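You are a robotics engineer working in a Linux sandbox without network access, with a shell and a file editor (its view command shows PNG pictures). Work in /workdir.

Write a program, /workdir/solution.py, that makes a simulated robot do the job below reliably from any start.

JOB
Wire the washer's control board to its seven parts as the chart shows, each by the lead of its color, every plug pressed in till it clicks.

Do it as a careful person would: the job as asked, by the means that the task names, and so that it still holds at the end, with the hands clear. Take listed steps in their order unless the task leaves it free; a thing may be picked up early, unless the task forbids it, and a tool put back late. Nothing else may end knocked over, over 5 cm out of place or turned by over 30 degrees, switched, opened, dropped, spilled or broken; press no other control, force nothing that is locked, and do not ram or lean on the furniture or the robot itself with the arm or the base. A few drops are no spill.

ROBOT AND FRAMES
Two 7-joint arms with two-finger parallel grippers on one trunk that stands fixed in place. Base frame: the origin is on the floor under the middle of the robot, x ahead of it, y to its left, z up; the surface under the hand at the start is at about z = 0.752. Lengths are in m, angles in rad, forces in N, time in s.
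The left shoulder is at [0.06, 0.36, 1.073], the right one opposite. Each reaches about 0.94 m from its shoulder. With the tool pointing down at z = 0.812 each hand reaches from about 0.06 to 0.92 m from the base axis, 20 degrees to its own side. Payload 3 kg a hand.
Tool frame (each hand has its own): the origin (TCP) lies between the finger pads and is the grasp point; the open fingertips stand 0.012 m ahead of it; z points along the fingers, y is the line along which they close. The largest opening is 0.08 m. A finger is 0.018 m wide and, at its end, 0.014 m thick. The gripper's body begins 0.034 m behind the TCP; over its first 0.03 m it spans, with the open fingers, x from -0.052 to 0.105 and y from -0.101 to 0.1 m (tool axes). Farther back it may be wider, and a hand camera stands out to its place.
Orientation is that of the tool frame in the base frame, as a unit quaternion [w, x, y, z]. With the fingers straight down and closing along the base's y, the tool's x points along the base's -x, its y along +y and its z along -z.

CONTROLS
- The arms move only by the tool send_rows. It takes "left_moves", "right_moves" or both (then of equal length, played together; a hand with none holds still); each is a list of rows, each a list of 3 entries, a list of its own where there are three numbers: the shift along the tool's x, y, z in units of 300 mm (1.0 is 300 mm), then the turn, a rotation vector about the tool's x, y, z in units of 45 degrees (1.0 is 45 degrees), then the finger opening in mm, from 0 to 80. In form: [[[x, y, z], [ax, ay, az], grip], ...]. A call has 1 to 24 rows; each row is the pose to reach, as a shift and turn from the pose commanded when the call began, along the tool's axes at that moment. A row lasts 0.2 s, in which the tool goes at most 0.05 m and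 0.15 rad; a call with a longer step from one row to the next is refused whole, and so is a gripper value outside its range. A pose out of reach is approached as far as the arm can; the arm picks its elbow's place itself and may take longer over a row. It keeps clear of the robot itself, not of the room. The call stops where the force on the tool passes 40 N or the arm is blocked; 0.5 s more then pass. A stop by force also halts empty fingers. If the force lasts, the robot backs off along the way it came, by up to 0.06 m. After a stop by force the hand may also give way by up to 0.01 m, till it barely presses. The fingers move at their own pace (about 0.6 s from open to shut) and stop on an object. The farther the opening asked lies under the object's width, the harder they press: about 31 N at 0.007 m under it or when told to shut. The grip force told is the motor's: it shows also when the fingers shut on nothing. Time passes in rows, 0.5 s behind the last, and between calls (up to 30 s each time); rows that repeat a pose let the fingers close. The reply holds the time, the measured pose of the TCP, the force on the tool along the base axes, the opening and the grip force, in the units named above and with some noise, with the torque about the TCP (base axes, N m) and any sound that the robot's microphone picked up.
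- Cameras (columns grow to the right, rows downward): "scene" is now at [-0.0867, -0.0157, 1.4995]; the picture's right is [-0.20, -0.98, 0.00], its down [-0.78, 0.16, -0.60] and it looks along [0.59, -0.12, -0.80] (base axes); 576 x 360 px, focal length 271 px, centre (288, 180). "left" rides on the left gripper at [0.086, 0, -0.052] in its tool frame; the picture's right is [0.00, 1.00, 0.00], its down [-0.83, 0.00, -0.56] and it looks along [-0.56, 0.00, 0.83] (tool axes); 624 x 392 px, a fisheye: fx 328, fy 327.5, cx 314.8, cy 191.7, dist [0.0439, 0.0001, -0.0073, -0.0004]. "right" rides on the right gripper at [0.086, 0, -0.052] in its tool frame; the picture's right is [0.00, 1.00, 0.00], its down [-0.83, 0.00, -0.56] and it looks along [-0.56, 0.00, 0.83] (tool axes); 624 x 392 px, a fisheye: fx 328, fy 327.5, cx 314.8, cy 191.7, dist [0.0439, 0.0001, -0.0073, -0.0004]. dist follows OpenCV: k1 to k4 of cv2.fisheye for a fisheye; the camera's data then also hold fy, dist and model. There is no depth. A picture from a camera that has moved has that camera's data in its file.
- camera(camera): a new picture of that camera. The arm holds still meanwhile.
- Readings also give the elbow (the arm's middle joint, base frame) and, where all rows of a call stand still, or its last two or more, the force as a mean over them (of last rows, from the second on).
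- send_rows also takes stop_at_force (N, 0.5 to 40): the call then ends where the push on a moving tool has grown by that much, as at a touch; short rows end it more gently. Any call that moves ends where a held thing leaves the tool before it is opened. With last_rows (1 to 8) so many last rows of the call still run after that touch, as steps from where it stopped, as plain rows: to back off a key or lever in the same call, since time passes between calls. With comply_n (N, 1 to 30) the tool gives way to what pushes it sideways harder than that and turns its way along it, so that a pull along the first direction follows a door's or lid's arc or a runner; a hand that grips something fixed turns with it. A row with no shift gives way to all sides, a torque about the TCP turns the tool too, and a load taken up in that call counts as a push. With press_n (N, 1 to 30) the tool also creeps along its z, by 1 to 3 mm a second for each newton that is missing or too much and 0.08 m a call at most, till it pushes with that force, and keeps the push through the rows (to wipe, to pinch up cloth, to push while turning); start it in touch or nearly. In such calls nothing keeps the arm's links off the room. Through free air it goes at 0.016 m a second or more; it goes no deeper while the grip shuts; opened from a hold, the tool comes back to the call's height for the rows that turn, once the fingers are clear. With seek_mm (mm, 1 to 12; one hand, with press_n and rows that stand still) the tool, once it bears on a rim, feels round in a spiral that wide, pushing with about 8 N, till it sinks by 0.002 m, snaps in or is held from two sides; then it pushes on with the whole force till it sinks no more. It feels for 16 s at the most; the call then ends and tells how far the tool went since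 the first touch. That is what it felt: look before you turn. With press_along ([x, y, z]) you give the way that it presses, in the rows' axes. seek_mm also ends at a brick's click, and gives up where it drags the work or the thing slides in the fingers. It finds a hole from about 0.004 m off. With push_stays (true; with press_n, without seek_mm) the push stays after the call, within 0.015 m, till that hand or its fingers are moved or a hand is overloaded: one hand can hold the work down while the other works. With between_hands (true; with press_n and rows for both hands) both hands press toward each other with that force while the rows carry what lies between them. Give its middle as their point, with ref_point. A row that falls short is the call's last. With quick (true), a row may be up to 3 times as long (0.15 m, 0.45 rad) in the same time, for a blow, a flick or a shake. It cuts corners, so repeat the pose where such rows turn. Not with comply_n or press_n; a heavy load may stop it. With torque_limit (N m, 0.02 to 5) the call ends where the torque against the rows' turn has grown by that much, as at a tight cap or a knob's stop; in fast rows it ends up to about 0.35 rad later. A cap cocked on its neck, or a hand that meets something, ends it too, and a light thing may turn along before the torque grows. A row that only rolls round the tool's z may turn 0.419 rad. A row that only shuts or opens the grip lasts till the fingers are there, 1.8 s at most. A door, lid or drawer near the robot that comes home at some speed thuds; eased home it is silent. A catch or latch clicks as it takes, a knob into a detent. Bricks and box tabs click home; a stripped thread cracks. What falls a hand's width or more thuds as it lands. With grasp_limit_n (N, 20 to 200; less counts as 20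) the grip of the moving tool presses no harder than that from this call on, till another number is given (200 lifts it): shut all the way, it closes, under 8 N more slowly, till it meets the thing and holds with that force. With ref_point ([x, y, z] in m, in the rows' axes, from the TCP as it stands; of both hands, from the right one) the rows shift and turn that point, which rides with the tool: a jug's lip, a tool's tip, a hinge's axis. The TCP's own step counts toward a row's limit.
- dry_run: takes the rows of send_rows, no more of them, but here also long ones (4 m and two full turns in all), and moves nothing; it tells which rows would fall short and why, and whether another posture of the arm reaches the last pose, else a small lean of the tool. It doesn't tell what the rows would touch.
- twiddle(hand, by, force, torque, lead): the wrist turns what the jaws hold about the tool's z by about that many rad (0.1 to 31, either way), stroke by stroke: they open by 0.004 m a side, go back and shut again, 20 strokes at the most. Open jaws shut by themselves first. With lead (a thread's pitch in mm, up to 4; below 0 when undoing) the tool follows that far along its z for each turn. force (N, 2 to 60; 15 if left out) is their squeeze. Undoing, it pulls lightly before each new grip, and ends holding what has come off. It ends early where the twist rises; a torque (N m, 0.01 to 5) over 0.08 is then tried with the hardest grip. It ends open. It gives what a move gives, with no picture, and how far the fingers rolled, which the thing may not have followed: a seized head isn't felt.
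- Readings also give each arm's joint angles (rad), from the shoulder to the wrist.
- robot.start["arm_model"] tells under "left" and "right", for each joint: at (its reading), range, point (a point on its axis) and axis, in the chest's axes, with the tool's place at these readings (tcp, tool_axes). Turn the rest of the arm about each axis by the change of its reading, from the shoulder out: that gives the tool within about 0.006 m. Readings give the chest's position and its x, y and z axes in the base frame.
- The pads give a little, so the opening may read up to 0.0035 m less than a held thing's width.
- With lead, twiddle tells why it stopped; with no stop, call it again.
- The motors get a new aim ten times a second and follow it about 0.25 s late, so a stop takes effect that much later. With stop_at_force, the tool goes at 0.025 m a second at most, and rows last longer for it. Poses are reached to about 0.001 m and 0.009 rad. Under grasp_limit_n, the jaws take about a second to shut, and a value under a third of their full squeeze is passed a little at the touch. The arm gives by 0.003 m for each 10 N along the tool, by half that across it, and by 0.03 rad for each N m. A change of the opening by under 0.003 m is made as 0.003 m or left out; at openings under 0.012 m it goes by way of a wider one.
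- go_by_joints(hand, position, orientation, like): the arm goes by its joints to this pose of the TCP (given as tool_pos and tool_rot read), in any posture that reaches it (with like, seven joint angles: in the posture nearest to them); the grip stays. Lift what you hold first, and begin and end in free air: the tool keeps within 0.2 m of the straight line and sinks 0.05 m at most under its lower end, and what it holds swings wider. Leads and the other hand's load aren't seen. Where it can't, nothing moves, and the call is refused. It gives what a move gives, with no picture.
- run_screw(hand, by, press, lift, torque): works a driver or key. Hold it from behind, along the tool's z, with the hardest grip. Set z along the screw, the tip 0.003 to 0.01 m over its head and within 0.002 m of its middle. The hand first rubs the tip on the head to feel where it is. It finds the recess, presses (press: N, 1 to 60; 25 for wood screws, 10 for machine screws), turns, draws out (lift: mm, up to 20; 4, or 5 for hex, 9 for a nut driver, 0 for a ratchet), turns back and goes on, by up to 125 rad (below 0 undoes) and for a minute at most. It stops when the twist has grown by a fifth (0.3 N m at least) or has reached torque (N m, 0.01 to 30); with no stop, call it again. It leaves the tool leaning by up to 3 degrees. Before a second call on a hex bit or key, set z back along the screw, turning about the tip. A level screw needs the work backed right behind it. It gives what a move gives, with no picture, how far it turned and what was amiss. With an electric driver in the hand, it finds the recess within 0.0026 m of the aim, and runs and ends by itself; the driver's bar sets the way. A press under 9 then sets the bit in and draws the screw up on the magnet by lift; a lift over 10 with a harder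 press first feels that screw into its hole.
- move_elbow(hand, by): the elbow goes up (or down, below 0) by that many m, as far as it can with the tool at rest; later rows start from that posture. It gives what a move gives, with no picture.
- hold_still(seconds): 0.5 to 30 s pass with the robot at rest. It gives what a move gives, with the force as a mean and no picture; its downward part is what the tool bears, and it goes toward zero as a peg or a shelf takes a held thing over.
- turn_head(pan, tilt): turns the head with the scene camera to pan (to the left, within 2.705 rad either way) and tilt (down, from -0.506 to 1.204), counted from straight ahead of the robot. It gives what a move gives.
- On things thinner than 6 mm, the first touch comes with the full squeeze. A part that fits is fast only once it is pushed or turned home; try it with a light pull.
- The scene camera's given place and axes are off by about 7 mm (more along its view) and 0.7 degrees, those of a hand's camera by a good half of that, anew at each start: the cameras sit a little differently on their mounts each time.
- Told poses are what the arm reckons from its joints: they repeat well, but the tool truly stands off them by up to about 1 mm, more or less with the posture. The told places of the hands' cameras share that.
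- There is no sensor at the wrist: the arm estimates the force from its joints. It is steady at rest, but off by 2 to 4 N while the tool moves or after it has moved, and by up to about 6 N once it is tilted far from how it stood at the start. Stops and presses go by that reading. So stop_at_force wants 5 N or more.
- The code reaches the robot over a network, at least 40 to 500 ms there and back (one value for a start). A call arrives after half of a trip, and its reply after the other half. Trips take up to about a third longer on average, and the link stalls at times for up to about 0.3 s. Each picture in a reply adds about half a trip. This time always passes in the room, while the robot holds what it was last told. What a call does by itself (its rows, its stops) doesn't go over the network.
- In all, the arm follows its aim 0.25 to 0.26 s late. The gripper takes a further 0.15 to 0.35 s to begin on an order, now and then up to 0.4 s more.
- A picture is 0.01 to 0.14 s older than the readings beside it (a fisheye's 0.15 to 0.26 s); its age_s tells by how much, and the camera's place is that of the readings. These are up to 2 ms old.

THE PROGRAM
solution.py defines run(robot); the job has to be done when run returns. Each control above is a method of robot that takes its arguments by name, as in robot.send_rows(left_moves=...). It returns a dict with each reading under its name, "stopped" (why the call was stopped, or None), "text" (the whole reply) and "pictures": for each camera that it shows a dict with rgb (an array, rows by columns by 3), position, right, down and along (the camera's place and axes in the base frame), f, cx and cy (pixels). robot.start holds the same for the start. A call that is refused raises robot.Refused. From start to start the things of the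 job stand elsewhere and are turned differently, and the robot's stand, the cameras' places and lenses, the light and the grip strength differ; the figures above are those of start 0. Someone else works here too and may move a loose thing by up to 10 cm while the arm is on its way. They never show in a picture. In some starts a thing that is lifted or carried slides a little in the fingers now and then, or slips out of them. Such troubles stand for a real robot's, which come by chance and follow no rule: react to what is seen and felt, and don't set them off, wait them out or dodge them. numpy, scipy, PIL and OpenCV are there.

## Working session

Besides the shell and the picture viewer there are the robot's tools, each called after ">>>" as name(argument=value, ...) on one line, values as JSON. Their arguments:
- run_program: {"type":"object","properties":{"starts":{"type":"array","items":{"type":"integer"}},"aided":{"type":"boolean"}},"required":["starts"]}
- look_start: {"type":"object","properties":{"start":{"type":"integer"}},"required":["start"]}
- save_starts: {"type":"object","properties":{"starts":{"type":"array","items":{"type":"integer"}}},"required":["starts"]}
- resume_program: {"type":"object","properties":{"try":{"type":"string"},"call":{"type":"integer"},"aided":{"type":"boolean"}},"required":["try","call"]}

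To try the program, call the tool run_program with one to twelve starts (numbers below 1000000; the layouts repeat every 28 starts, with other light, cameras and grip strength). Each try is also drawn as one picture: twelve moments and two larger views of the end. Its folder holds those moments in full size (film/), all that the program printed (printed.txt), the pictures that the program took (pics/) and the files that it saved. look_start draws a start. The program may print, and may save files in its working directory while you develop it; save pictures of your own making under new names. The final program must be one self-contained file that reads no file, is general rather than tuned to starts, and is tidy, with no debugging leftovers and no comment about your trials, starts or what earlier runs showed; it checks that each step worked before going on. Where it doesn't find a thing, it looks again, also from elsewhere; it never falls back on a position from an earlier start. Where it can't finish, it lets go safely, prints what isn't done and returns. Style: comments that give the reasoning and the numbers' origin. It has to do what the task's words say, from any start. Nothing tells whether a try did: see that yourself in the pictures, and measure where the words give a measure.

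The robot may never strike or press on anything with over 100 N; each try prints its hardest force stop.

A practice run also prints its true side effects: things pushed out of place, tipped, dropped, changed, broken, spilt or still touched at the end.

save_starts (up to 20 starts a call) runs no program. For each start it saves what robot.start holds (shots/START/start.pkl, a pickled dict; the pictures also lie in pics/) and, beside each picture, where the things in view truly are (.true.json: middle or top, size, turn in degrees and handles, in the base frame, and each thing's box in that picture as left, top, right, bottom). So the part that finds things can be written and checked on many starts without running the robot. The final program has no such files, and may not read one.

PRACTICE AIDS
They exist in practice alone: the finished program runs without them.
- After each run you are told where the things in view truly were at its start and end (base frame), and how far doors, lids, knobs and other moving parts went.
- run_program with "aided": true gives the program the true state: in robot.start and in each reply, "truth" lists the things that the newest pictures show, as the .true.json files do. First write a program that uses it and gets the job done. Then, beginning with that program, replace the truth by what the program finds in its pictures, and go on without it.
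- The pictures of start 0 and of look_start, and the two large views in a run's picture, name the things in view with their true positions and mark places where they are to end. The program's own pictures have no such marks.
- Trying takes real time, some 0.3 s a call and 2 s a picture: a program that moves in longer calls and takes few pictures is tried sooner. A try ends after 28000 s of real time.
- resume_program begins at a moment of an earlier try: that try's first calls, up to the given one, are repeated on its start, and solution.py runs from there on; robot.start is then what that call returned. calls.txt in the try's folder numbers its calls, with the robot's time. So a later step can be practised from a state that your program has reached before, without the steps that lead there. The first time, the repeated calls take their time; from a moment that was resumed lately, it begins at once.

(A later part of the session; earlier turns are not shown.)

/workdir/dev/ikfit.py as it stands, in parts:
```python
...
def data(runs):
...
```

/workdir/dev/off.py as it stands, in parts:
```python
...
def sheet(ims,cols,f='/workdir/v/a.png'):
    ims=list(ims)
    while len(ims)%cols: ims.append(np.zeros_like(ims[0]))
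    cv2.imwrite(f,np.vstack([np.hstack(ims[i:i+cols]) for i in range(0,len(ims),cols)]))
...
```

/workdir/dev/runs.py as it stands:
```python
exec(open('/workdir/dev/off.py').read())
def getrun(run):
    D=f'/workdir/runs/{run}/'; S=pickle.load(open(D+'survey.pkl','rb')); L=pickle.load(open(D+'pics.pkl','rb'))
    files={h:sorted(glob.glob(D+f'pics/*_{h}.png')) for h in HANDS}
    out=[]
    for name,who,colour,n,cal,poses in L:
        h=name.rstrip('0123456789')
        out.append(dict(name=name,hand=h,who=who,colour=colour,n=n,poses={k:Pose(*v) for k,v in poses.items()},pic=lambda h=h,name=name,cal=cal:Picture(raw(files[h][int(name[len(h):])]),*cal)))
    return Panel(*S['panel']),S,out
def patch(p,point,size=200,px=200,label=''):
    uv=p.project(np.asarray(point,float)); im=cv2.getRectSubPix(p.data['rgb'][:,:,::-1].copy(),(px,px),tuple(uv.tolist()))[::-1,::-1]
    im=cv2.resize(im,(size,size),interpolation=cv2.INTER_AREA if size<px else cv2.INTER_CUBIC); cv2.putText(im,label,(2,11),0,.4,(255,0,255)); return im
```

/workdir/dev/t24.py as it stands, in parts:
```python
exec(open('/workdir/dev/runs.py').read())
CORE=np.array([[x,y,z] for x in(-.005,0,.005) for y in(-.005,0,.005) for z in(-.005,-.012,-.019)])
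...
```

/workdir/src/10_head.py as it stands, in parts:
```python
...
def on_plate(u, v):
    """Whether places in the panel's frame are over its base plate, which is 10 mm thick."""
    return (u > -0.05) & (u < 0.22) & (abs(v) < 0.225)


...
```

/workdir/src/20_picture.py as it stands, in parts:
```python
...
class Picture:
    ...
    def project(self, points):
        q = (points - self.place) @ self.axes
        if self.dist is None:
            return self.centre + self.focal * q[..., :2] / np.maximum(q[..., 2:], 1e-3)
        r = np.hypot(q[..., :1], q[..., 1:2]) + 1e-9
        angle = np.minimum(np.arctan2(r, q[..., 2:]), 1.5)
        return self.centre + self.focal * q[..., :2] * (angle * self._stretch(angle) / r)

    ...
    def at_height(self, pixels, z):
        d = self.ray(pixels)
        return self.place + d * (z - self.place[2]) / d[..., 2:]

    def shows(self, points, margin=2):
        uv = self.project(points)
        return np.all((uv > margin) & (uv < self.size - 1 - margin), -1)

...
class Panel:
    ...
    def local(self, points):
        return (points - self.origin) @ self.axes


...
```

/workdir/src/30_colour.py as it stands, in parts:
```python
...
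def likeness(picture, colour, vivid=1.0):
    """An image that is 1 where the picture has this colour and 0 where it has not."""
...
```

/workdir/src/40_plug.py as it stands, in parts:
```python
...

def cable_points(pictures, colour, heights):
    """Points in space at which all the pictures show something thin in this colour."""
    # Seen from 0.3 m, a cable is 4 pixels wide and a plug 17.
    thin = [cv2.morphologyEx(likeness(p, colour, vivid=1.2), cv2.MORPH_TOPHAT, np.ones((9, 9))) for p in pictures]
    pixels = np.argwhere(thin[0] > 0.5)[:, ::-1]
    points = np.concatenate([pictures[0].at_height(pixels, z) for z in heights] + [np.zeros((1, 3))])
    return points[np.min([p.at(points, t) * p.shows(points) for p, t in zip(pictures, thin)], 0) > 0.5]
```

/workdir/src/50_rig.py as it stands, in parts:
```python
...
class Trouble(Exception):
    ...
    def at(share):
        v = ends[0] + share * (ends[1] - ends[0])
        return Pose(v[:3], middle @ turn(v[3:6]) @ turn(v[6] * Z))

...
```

View /workdir/v/b.png

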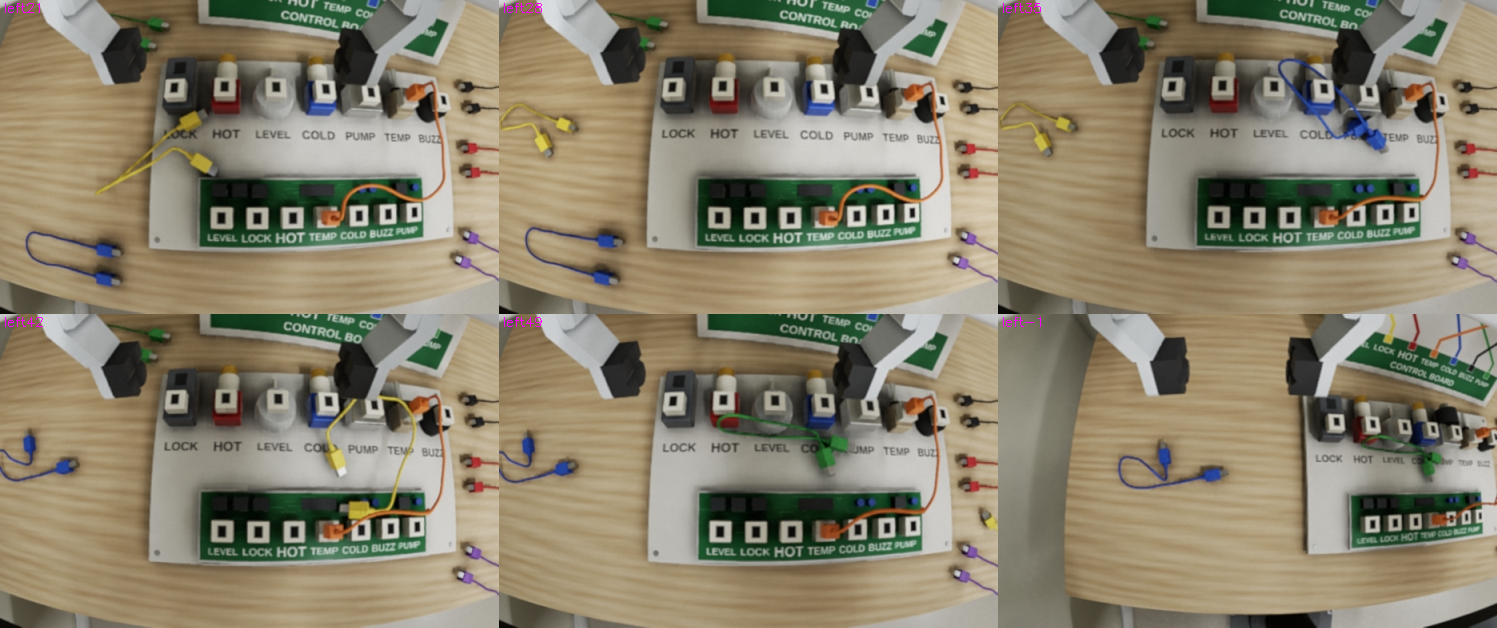

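View /workdir/v/c.png

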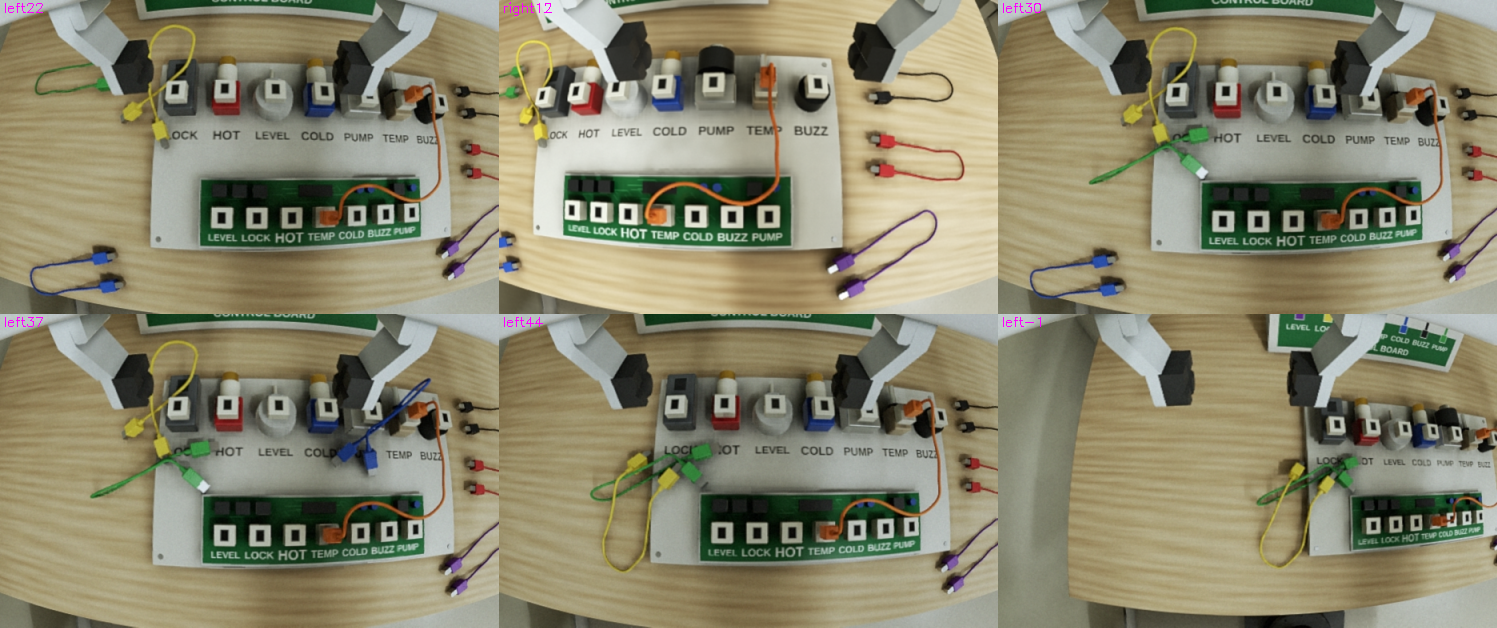

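View /workdir/v/a.png

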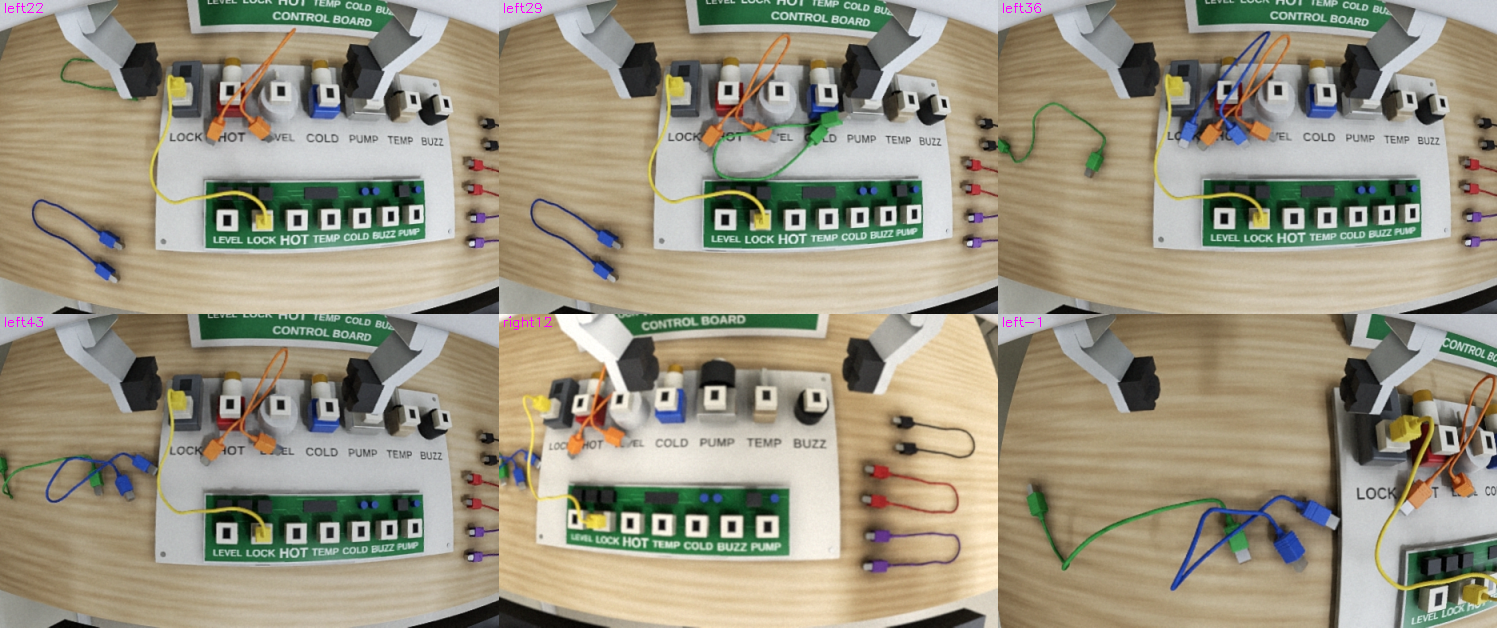

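```bash
cd /workdir && grep -n -B14 -A10 -E "421|42[0-9] N" runs/023_start5/log.txt | cut -c1-260 | head -70; cat runs/023_start5/printed.txt | head; ls runs/023_start5 runs/024_start5
```

```text
29- 162.9 #88    swing right off 0.6 dq 0.05 None
30- 168.0 #92    fit loose ['right8', 'right9'] 0.92 [ 0.4971  0.2147  0.9877  0.6696  0.1058 -0.0051]
31- 173.3 #93    swing right off 0.3 dq 0.02 None
32- 174.8 #94    swing right off 0.2 dq 0.04 None
33- 176.2 #95    swing right off 0.9 dq 0.05 None
34- 180.1 #98    fit catch ['right8', 'right9', 'right10'] 0.91 start [ 0.4971  0.2147  0.9877  0.6696  0.1058 -0.0051] -> [ 0.497   0.2147  0.988   0.6594  0.1011 -0.0137]
35- 186.1 #101    shut right 16.0
36- 186.1 #101 insert left orange
37- 194.1 #104    swing right off 0.4 dq 0.08 None
38- 195.3 #105    swing right off 0.4 dq 0.04 None
39- 196.8 #106    swing right off 0.6 dq 0.08 None
40- 198.0 #107    swing right off 0.4 dq 0.01 None
41- 199.7 #108    swing right off 0.3 dq 0.05 None
42- 201.1 #109    swing right off 0.4 dq 0.02 None
43: 206.4 #112    send_rows ['l'] stopped: stopped in row 4 (left hand): the force on the tool passed its limit at 421 N (the readings are from after the stop) heard: None [ 1. -2.  0.] [-1. -0.  0.] ['stops so far: 1, the hardest at 421 N']
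44- 206.4 #112    play left miss [13.1 -5.4 25.8] [-0.026 -0.036  0.001] [0.7, -1.9, 0.4] [0.78, 0.417, -0.047, 2.257, 0.033, 0.424, 0.707] stopped in row 4 (left hand): the force on the tool passed i
45: 224.6 #113    send_rows ['l'] stopped: None heard: None [-3. -3.  8.] [-1. -0. -0.] ['the left tool went since the first touch: [0.002, 0.0033, -0.003]', 'stops so far: 1, the hardest at 421 N']
46: 227.0 #114    send_rows ['l'] stopped: None heard: None [ 1.  0. 31.] [-1. -0. -0.] ['stops so far: 1, the hardest at 421 N']
47: 229.6 #115    send_rows ['l'] stopped: None heard: None [ 2. -1.  0.] [-1. -0. -0.] ['stops so far: 1, the hardest at 421 N']
48- 231.5 #116  TROUBLE in insert : the plug did not click
49- 231.5 #116 insert left orange
50: 243.2 #124    send_rows ['l'] stopped: stopped in row 4 (left hand): TOUCH heard: None [ 1. -0.  2.] [-1. -0. -0.] ['stops so far: 1, the hardest at 421 N']
51- 243.2 #124    play left miss [ 0.6  0.5 10.4] [ 0.006 -0.    -0.003]
52: 260.4 #125    send_rows ['l'] stopped: None heard: None [1. 1. 8.] [-1. -0. -0.] ['the left tool went since the first touch: [-0.0001, -0.0009, 0.0]', 'stops so far: 1, the hardest at 421 N']
53: 263.0 #126    send_rows ['l'] stopped: None heard: None [-1. -1. 30.] [-1. -0. -0.] ['stops so far: 1, the hardest at 421 N']
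54: 265.6 #127    send_rows ['l'] stopped: None heard: None [ 1. -1.  1.] [-1. -0. -0.] ['stops so far: 1, the hardest at 421 N']
55- 267.5 #128  TROUBLE in insert : the plug did not click
56- 267.5 #128 let_hang left
57- 277.3 #132 straighten right orange [ 0.4859 -0.2394  1.26  ]
58- 286.1 #137    fit straighten ['left17', 'right11'] 0.56 start [0.0108 0.0122 0.9076] -> [0.01   0.0117 0.8113]
59- 292.2 #140    shut left 7.4
60- 299.3 #143    shut right 16.0
61- 300.7 #144    shut right 16.0
62- 309.2 #148 catch left orange
63- 310.6 #149    swing right off 0.6 dq 0.01 None
64- 312.2 #150    swing right off 0.6 dq 0.03 None
65- 313.8 #151    swing right off 0.3 dq 0.05 None
66- 315.3 #152    swing right off 1.1 dq 0.01 None
67- 327.0 #156    swing left off 0.2 dq 0.02 None
68- 328.3 #157    swing left off 0.2 dq 0.04 None
69- 329.7 #158    swing left off 0.4 dq 0.04 None
70- 331.2 #159    swing left off 0.1 dq 0.02 None
71- 332.5 #160    swing left off 0.3 dq 0.05 None
72- 337.7 #164    fit loose ['left18', 'left19'] 0.89 [ 0.5123 -0.228   1.0151  0.7216 -0.5838  0.7704]
73- 346.2 #167    fit catch ['left18', 'left19', 'left20'] 0.85 start [ 0.5123 -0.228   1.0151  0.7216 -0.5838  0.7704] -> [ 0.5123 -0.2261  1.0154  0.8033 -0.6882  0.6819]
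74- 352.2 #170    shut left 16.0
75- 352.2 #170 insert right orange
76: 364.8 #175    send_rows ['r'] stopped: stopped in row 5 (right hand): TOUCH heard: None [ 1. -1. -0.] [-1. -1.  0.] ['stops so far: 1, the hardest at 421 N']
77- 364.8 #175    play right miss [ 0.3 -0.3 12.6] [ 0.002 -0.    -0.003]
78: 370.8 #176    send_rows ['r'] stopped: stopped in row 8 (right hand): SANK heard: snap [ 2.  1. -1.] [ 1. -1.  2.] ['the right tool went since the first touch: [0.0, -0.0001, -0.0062]', 'stops so far: 1, the hardest at 421 N']
79- 376.5 #179 straighten left orange [ 0.5307 -0.1535  1.0186]
80- 386.0 #184    fit straighten ['left21', 'right12'] 0.51 start [0.0108 0.0122 0.9076] -> [0.0111 0.0092 0.9101]
81- 391.9 #187    shut right 7.4
82- 398.9 #190    shut left 15.4
83- 400.2 #191    shut left 15.4
84- 408.7 #195 insert left orange
85- 418.6 #199    swing left off 0.1 dq 0.02 None
86- 420.0 #200    swing left off 0.6 dq 0.03 None
87: 421.3 #201    swing left off 0.5 dq 0.04 None
88- 429.6 #206    swing left off 0.2 dq 0.04 None
89: 433.4 #208    send_rows ['l'] stopped: stopped in row 6 (left hand): TOUCH heard: None [ 1. -1.  1.] [-1. -1. -1.] ['stops so far: 1, the hardest at 421 N']
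90- 433.4 #208    play left miss [-0.6 -0.5  9.1] [ 0.     0.    -0.001]
91: 440.3 #209    send_rows ['l'] stopped: stopped in row 8 (left hand): SANK heard: snap [-0. -1.  1.] [ 0. -1. -1.] ['the left tool went since the first touch: [-0.0005, 0.0003, -0.0067]', 'stops so far: 1, the hardest at 421 N']
92- 448.9 #214    swing left off 0.4 dq 0.03 None
93- 450.5 #215    swing left off 0.3 dq 0.05 None
94- 451.9 #216    swing left off 0.5 dq 0.04 None
95- 453.3 #217    swing left off 0.3 dq 0.02 None
96- 454.7 #218    swing left off 0.5 dq 0.02 None
97- 471.7 #227 lying ('left', 0.08, 0.33) [(0.0, 'yellow', [0.541, 0.324, 4.263]), (0.0, 'yellow', [0.579, 0.304, 4.262]), (0.0, 'blue', [0.413, 0.27, 4.69]), (0.0, 'blue', [0.371, 0.27, 4.697])]
98- 471.7 #227 plan ('yellow', array([0.5413, 0.3235, 4.2628]), array([0.006 , 0.0166, 0.7854])) dry runs 0
Not done: these leads are not plugged in at both ends: red, green, blue
runs/023_start5:
calls.pkl
calls.txt
film.png
fits.pkl
log.txt
pics.pkl
printed.txt
solution.py
survey.pkl

runs/024_start5:
calls.txt
film
film.png
pics
printed.txt
solution.py
```

```bash
cd /workdir && sed -n '/insert/,/withdraw/p' runs/025_start7/log.txt | cut -c1-240 | head -40; cat dev/off.py
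```

```text
 146.5 #94 insert left yellow
 157.7 #99    send_rows ['l'] stopped: stopped in row 8 (left hand): TOUCH heard: None [1. 0. 3.] [-1.  1.  1.] []
 157.7 #99    play left miss [ 0.  -0.3 10.8] [0.    0.004 0.001]
 161.6 #100    send_rows ['l'] stopped: stopped in row 8 (left hand): SANK heard: snap [-1. -1.  4.] [-1.  0.  0.] ['the left tool went since the first touch: [0.0002, 0.0001, -0.0063]']
 166.2 #103 straighten right yellow [0.6799 0.216  1.0191]
 174.7 #108    fit straighten ['left16', 'right11'] 0.53 start [0.0108 0.0122 0.9076] -> [0.0105 0.009  0.8096]
 179.4 #111    shut left 7.4
 181.9 #113    swing right off 0.6 dq 0.03 None
 183.1 #114    swing right off 0.4 dq 0.02 None
 184.4 #115    swing right off 0.4 dq 0.01 None
 188.9 #117    shut right 15.2
 189.9 #118    shut right 15.2
 197.2 #122 insert right yellow
 213.7 #130    send_rows ['r'] stopped: stopped in row 9 (right hand): TOUCH heard: None [-0. -1.  0.] [0. 2. 1.] []
 213.7 #130    play right miss [-0.8  0.3  8.2] [-0.002 -0.002 -0.003]
 220.3 #131    send_rows ['r'] stopped: stopped in row 8 (right hand): SANK heard: snap [ 0. -1.  2.] [-2.  0.  2.] ['the right tool went since the first touch: [-0.0003, -0.0001, -0.0062]']
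 243.9 #146 lying ('left', 0.08, 0.33) [(0.0, 'green', [0.859, 0.287, 4.396]), (0.0, 'green', [0.819, 0.301, 4.397]), (1.0, 'orange', [0.636, 0.292, 5.156]), (1.0, 'blue', [0.499, 0.291, 4.42]), (1.0, 'blue', [0.537, 0.28, 4.408]), (2.0, 'o
 243.9 #146 plan ('green', array([0.8194, 0.3011, 4.3965]), array([0.0043, 0.0183, 0.7854])) dry runs 0
 243.9 #146 pick left green [0.8194 0.3011 4.3965] [0.0043 0.0183 0.7854]
 243.9 #146 take left green [0.8194 0.3011 4.3965]
 248.9 #149    fit take ['left21'] 0.91 start [0.8194 0.3011 4.3965] -> [0.8194 0.3033 4.3888]
 254.6 #153    shut left 15.2
 266.4 #159 DROP
 267.8 #160    send_rows ['l'] stopped: None heard: thud [ 0. -1.  1.] [-0.  2. -0.] []
 269.5 #161    hold_still [] stopped: None heard: None [ 0. -1.  1.] [-0.  2. -1.] []
 270.9 #162    shut left 0.0
 270.9 #162 wire green
 276.3 #165 fetch left green False
 287.1 #171    cable 12618 17511 (array([0.1084, 0.2909, 0.008 ]), array([-0.9674,  0.2531,  0.    ]), array([ 0.,  0., -1.]))
 296.6 #174    send_rows ['l'] stopped: stopped in row 9 (left hand): TOUCH heard: None [1. 2. 3.] [-2.  1.  1.] []
 296.6 #174    play left miss [ 1.6 -0.2  7.5] [ 0.001 -0.004  0.002]
 297.8 #175    send_rows ['l'] stopped: stopped in row 3 (left hand): TOUCH heard: None [0. 2. 3.] [-2.  1.  1.] []
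 297.8 #175    play left miss [ 1.9 -0.3  7.4] [ 0.002 -0.009  0.002]
 299.1 #176    shut left 1.6
 316.7 #180 lay_down left
 352.7 #200 lying ('left', 0.08, 0.33) [(1.0, 'blue', [0.538, 0.28, 4.402]), (1.0, 'blue', [0.5, 0.291, 4.406]), (2.13, 'green', [0.631, 0.499, 5.953]), (3.5, 'orange', [0.636, 0.297, 5.17]), (3.5, 'orange', [0.599, 0.275, 5.185]), (3.71, '
 352.7 #200 plan ('blue', array([0.5375, 0.28  , 4.4019]), array([0.006 , 0.0166, 0.7854])) dry runs 0
 352.7 #200 pick left blue [0.5375 0.28   4.4019] [0.006  0.0166 0.7854]
 352.7 #200 take left blue [0.5375 0.28   4.4019]
 357.6 #203    fit take ['left29'] 0.87 start [0.5375 0.28   4.4019] -> [0.5372 0.2806 4.4131]
# offline loader of the src modules
import glob,json,sys,time,pickle,os
exec(''.join(open(f).read() for f in sorted(glob.glob('/workdir/src/*.py'))))
np.set_printoptions(precision=4,suppress=True,linewidth=170)
def raw(f):
    d=json.load(open(f[:-4]+'.json')); d['rgb']=cv2.imread(f)[:,:,::-1].copy(); return d
def survey9(s):
    D=f'runs/009_start{s}/pics/'
    panel=find_panel(Picture(raw(D+'000_scene.png')))
    files={h:sorted(glob.glob(D+f'*_{h}.png'))[1:] for h in HANDS}
    views={h:[Picture(raw(f)) for f in files[h][:5]] for h in HANDS}
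    panel,mounts,rms=calibrate(views,panel)
    white={h:white_of(views[h][0],panel) for h in HANDS}
    return panel,mounts,rms,white,{h:[Picture(raw(f),mounts[h],white[h]) for f in files[h]] for h in HANDS}
def truth(s):
    out={}
    for c in ['scene','left','right']:
        for t in json.load(open(f'shots/{s%28}/pics/000_{c}.true.json'))['things']:
            if 'plug' in t['name']: out[tuple(t['centre'])]=t['name'].split()[0]
    return out
S9=[4,7,10,11,14,23,27]
def get9(s):
    v,mounts,white=pickle.load(open('/workdir/dev/cal9.pkl','rb'))[s]
    D=f'/workdir/runs/009_start{s}/pics/'
    return Panel(*v),{h:[Picture(raw(f),mounts[h],white[h]) for f in sorted(glob.glob(D+f'*_{h}.png'))[1:]] for h in HANDS}
def draw(im,pic,pose,sc=1,col=(0,255,255)):
    "im: BGR image scaled by sc, unflipped"
    def box(hx,hy,z0,z1):
        C=np.array([[x,y,z] for x in(-hx,hx) for y in(-hy,hy) for z in(z0,z1)])
        uv=(pic.project(pose.point(C))+.5)*sc-.5
        for i in range(8):
            for b in(1,2,4):
                if not i&b: cv2.line(im,tuple((uv[i]*16).astype(int).tolist()),tuple((uv[i|b]*16).astype(int).tolist()),col,1,cv2.LINE_AA,4)
    box(BODY/2,BODY/2,-BODY_LENGTH,0); box(NOSE_WIDE/2,NOSE_NARROW/2,0,NOSE_LENGTH); box(0,0,-BODY_LENGTH-.008,-BODY_LENGTH)
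def crop(pic,pose,size=220,metres=0.07,extra=()):
    c=pose.point([0,0,-.008]); uv=pic.project(c); px=metres*pic.focal[0]/np.linalg.norm(c-pic.place); sc=size/px
    im=cv2.resize(pic.data['rgb'][:,:,::-1].copy(),None,fx=sc,fy=sc,interpolation=cv2.INTER_CUBIC)
    draw(im,pic,pose,sc)
    for e in extra: draw(im,pic,e,sc,(255,0,255))
    return cv2.getRectSubPix(im,(size,size),tuple((uv*sc).tolist()))[::-1,::-1].copy()
def sheet(ims,cols,f='/workdir/v/a.png'):
    ims=list(ims)
    while len(ims)%cols: ims.append(np.zeros_like(ims[0]))
    cv2.imwrite(f,np.vstack([np.hstack(ims[i:i+cols]) for i in range(0,len(ims),cols)]))
def tool_of(pic):
    st=pickle.load(open('/workdir/shots/0/start.pkl','rb')); q=st['right_tool_rot']
    T=Pose(st['right_tool_pos'],Rotation.from_quat(np.roll(q,-1)).as_matrix()); C=Pose(*Picture(st['pictures']['right']).told)
    return Pose(*pic.told)@(C.inverse()@T)
```

```bash
cd /workdir && cat dev/ed.py && python3 - <<'E'
exec(open('dev/ed.py').read())
p='src/40_plug.py'
s=open(p).read()
i=s.index('def cable_points')
s=s[:i]+'''def cable_points(pictures, earlier, colour, heights):
    """Points in space at which all the pictures show something thin in this colour, and the earlier
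    pictures from the same places did not: the panel has lettering and parts in the leads' colours."""
    new = []
    for picture, before in zip(pictures, earlier):
        # Seen from 0.3 m, a cable is 4 pixels wide and a plug 17.
        thin = cv2.morphologyEx(likeness(picture, colour, vivid=1.2), cv2.MORPH_TOPHAT, np.ones((9, 9)))
        if not new:
            pixels = np.argwhere(thin > 0.5)[:, ::-1]
            points = np.concatenate([picture.at_height(pixels, z) for z in heights] + [np.zeros((1, 3))])
        old = cv2.dilate(likeness(before, colour, vivid=1.4), np.ones((5, 5)))
        new.append(picture.shows(points) & (picture.at(points, thin) > 0.5) & (before.at(points, old) < 0.3))
    return points[np.all(new, 0)]
'''
open(p,'w').write(s)
E
cat > dev/t30.py <<'E'
exec(open('/workdir/dev/runs.py').read())
ims=[]
for s in (52,9,4,7):
    panel,S,L=getrun(f'025_start{s}')
    F=[l for l in L if l['who']=='fetch' and l['hand']=='left']
    T=[F[i:i+3] for i in range(0,len(F),3)]
    for t in T:
        c=t[0]['colour']
        refs=[r for r in T if r[0]['colour']!=c and r[0]['n']<t[0]['n']]
        if not refs: continue
        pics=[l['pic']() for l in t]; ref=[l['pic']() for l in refs[0]]
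        P=cable_points(pics,ref,c,panel.origin[2]+np.arange(0,.11,.0015))
        u,v,z=panel.local(P).T
        im=pics[0].data['rgb'][:,:,::-1].copy()
        for q,h in zip(pics[0].project(P),z): cv2.circle(im,tuple(np.int32(q+.5).tolist()),0,(255,int(h*2500),255))
        im=im[::-1,::-1].copy()[30:330,60:600]; cv2.putText(im,f'{s} {c} {len(P)} {on_plate(u,v).sum()}',(3,14),0,.5,(255,0,255))
        ims.append(im)
sheet(ims,3)
E
python3 dev/t30.py
```

```text
def sub(p,a,b):
    s=open(p).read(); assert s.count(a)==1,(p,a[:40],s.count(a)); open(p,'w').write(s.replace(a,b))
def cut(p,a,z,b):
    s=open(p).read(); i=s.index(a); j=s.index(z,i) if z else len(s); open(p,'w').write(s[:i]+b+s[j:])
```

View /workdir/v/a.png

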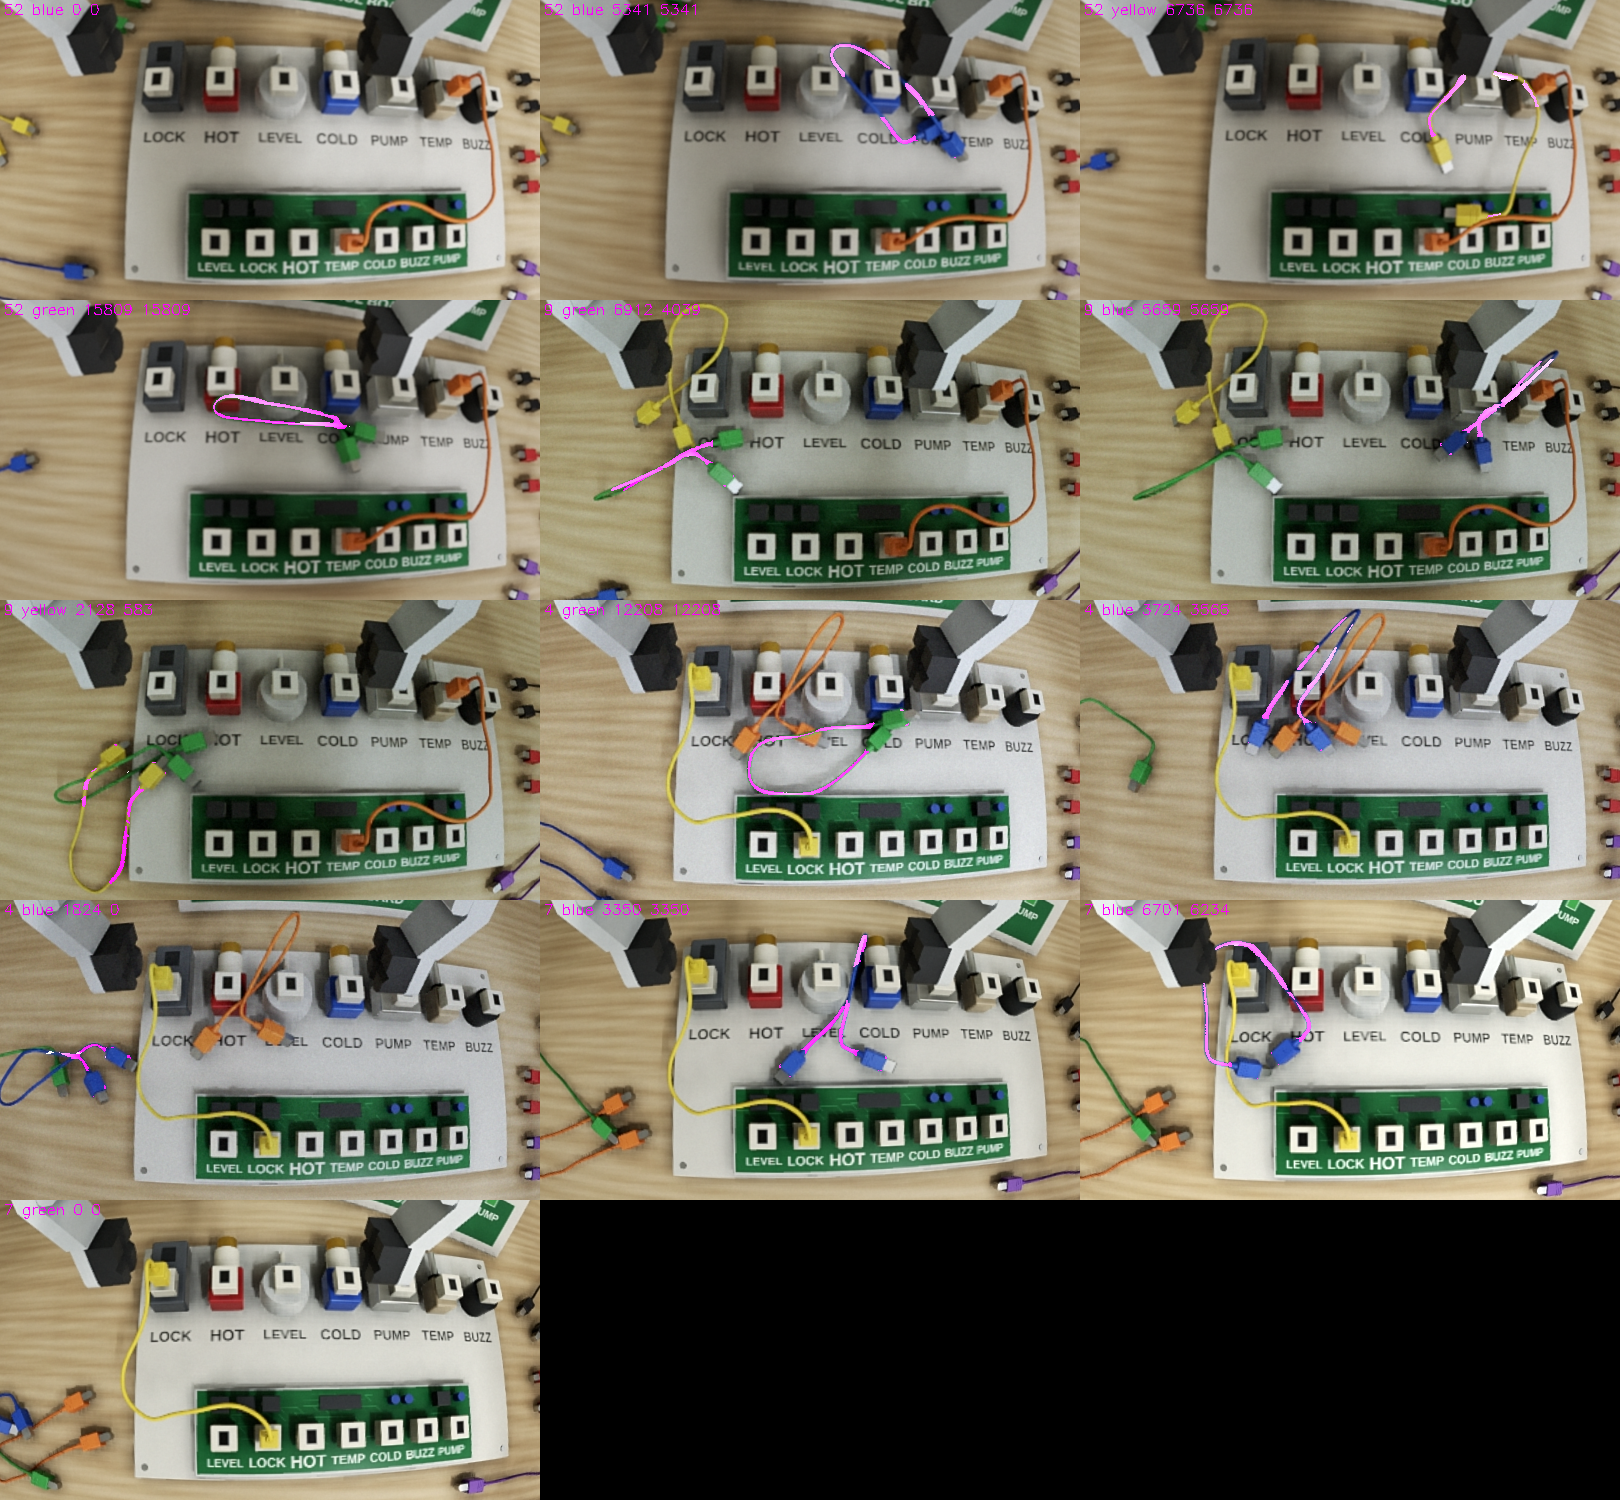

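```bash
cd /workdir && for s in 52 9 4 7; do echo == $s; grep -A9 -E "^ *[0-9.]+ #[0-9]+ +cable .*array" runs/025_start$s/log.txt | grep -E "cable|shut|miss|left the tool|lay_down" | cut -c1-120; done
```

```text
== 52
 332.7 #184    cable 8778 41977 (array([0.0592, 0.2226, 0.0444]), array([0.845 , 0.5348, 0.    ]), array([-0.1384,  0.21
 340.6 #188    shut left 2.2
 358.9 #192 lay_down left
 426.4 #230    cable 275 37844 (array([ 0.034 , -0.069 ,  0.0241]), array([0.6633, 0.7483, 0.    ]), array([ 0.,  0., -1
 432.1 #233    play left miss [ 0.1  0.5 25.7] [-0.001  0.003 -0.   ]
 433.3 #234    play left miss [-0.1  0.5 25.7] [-0.001  0.003 -0.   ]
 434.6 #235    shut left 1.9
 442.4 #237    play left miss [  -0.3    1.3 -159.9] [ 0.006 -0.007 -0.   ]
 443.9 #238    play left miss [  -0.7    2.2 -157.7] [ 0.013 -0.005 -0.003]
 512.9 #275    cable 5479 34110 (array([ 0.1142, -0.0057,  0.0417]), array([ 0.4565, -0.8897,  0.    ]), array([ 0.,  0.
 522.4 #279    shut left 2.2
 540.4 #283 lay_down left
 653.1 #347    cable 15043 63096 (array([ 0.0722, -0.0967,  0.052 ]), array([0.4481, 0.894 , 0.    ]), array([ 0.,  0., 
 662.0 #351    shut right 1.9
 680.1 #355 lay_down right
 767.1 #402    cable 71694 11356 (array([0.0426, 0.1239, 0.0586]), array([ 1.   , -0.008,  0.   ]), array([ 0.,  0., -1.
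 775.5 #406    shut left 0.0
 793.6 #410 lay_down left
== 9
 446.9 #235    cable 71734 15269 (array([0.0412, 0.1162, 0.071 ]), array([-0.9998,  0.0213,  0.    ]), array([-0.0055, -
 460.0 #240    shut left 0.0
 478.7 #244 lay_down left
 531.8 #269    shut left 16.0
 590.1 #295    cable 4073 72418 (array([ 0.195 , -0.1433,  0.0904]), array([0.7228, 0.691 , 0.    ]), array([ 0.,  0., -
 599.4 #299    shut right 2.5
 617.9 #303 lay_down right
 631.7 #308    play right miss [ 0.7 -0.7  6.1] [ 0.002 -0.003  0.002]
 633.1 #309    play right miss [ 1.2 -0.3  6. ] [ 0.004 -0.004  0.002]
 726.5 #355    cable 3364 86923 (array([-0.0068,  0.2306,  0.0146]), array([0.1734, 0.9849, 0.    ]), array([-0.2549,  0
 734.5 #358    play left miss [-0.5 -0.1 12.5] [ 0.003  0.002 -0.002]
 735.8 #359    play left miss [ 0.5 -1.1 12.4] [-0.003  0.002 -0.001]
 737.4 #360    shut left 0.0
 755.3 #364 lay_down left
== 4
 343.4 #192    cable 4013 34952 (array([0.1054, 0.0877, 0.0275]), array([-0.9138, -0.4062,  0.    ]), array([ 0.,  0., -
 359.9 #201    play left miss [ 0.8 -0.  26.4] [-0.002  0.001 -0.002]
 361.1 #202    play left miss [ 0.1  0.1 24.7] [-0.003  0.002 -0.005]
 471.1 #255    cable 21749 33282 (array([0.063 , 0.0561, 0.0306]), array([-0.8207, -0.5714,  0.    ]), array([ 0.,  0., 
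 491.0 #265    play left miss [-0.4  0.6  1.8] [0.001 0.002 0.004]
 492.6 #266    shut left 2.2
 595.0 #313    cable 6164 41740 (array([0.1951, 0.1215, 0.0466]), array([-0.2027, -0.9792,  0.    ]), array([ 0.2534, -0
 604.5 #316    play left miss [0.1 0.2 4.7] [ 0.002 -0.003  0.002]
 605.8 #317    play left miss [0.  0.3 4.7] [ 0.002 -0.003  0.002]
 607.4 #318    shut left 1.9
 625.6 #322 lay_down left
== 7
 287.1 #171    cable 12618 17511 (array([0.1084, 0.2909, 0.008 ]), array([-0.9674,  0.2531,  0.    ]), array([ 0.,  0., 
 296.6 #174    play left miss [ 1.6 -0.2  7.5] [ 0.001 -0.004  0.002]
 297.8 #175    play left miss [ 1.9 -0.3  7.4] [ 0.002 -0.009  0.002]
 299.1 #176    shut left 1.6
 316.7 #180 lay_down left
 398.0 #225    cable 4837 32979 (array([0.0951, 0.0755, 0.0249]), array([0.7123, 0.7018, 0.    ]), array([ 0.,  0., -1.]
 405.9 #229    shut left 2.0
 423.7 #233 lay_down left
 465.0 #258    play left miss [ 0.8 -0.4 15.8] [ 0.006 -0.009  0.003]
 527.8 #295    cable 7110 37369 (array([0.1241, 0.224 , 0.0553]), array([-0.246 , -0.9693,  0.    ]), array([ 0.,  0., -
 538.2 #299    shut left 2.3
 556.1 #303 lay_down left
 599.2 #329    shut left 15.2
 635.2 #347    cable 14493 21124 (array([0.042 , 0.0989, 0.0605]), array([0.9998, 0.0183, 0.    ]), array([ 0.,  0., -1.
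 643.0 #351    shut left 0.0
 660.9 #355 lay_down left
```

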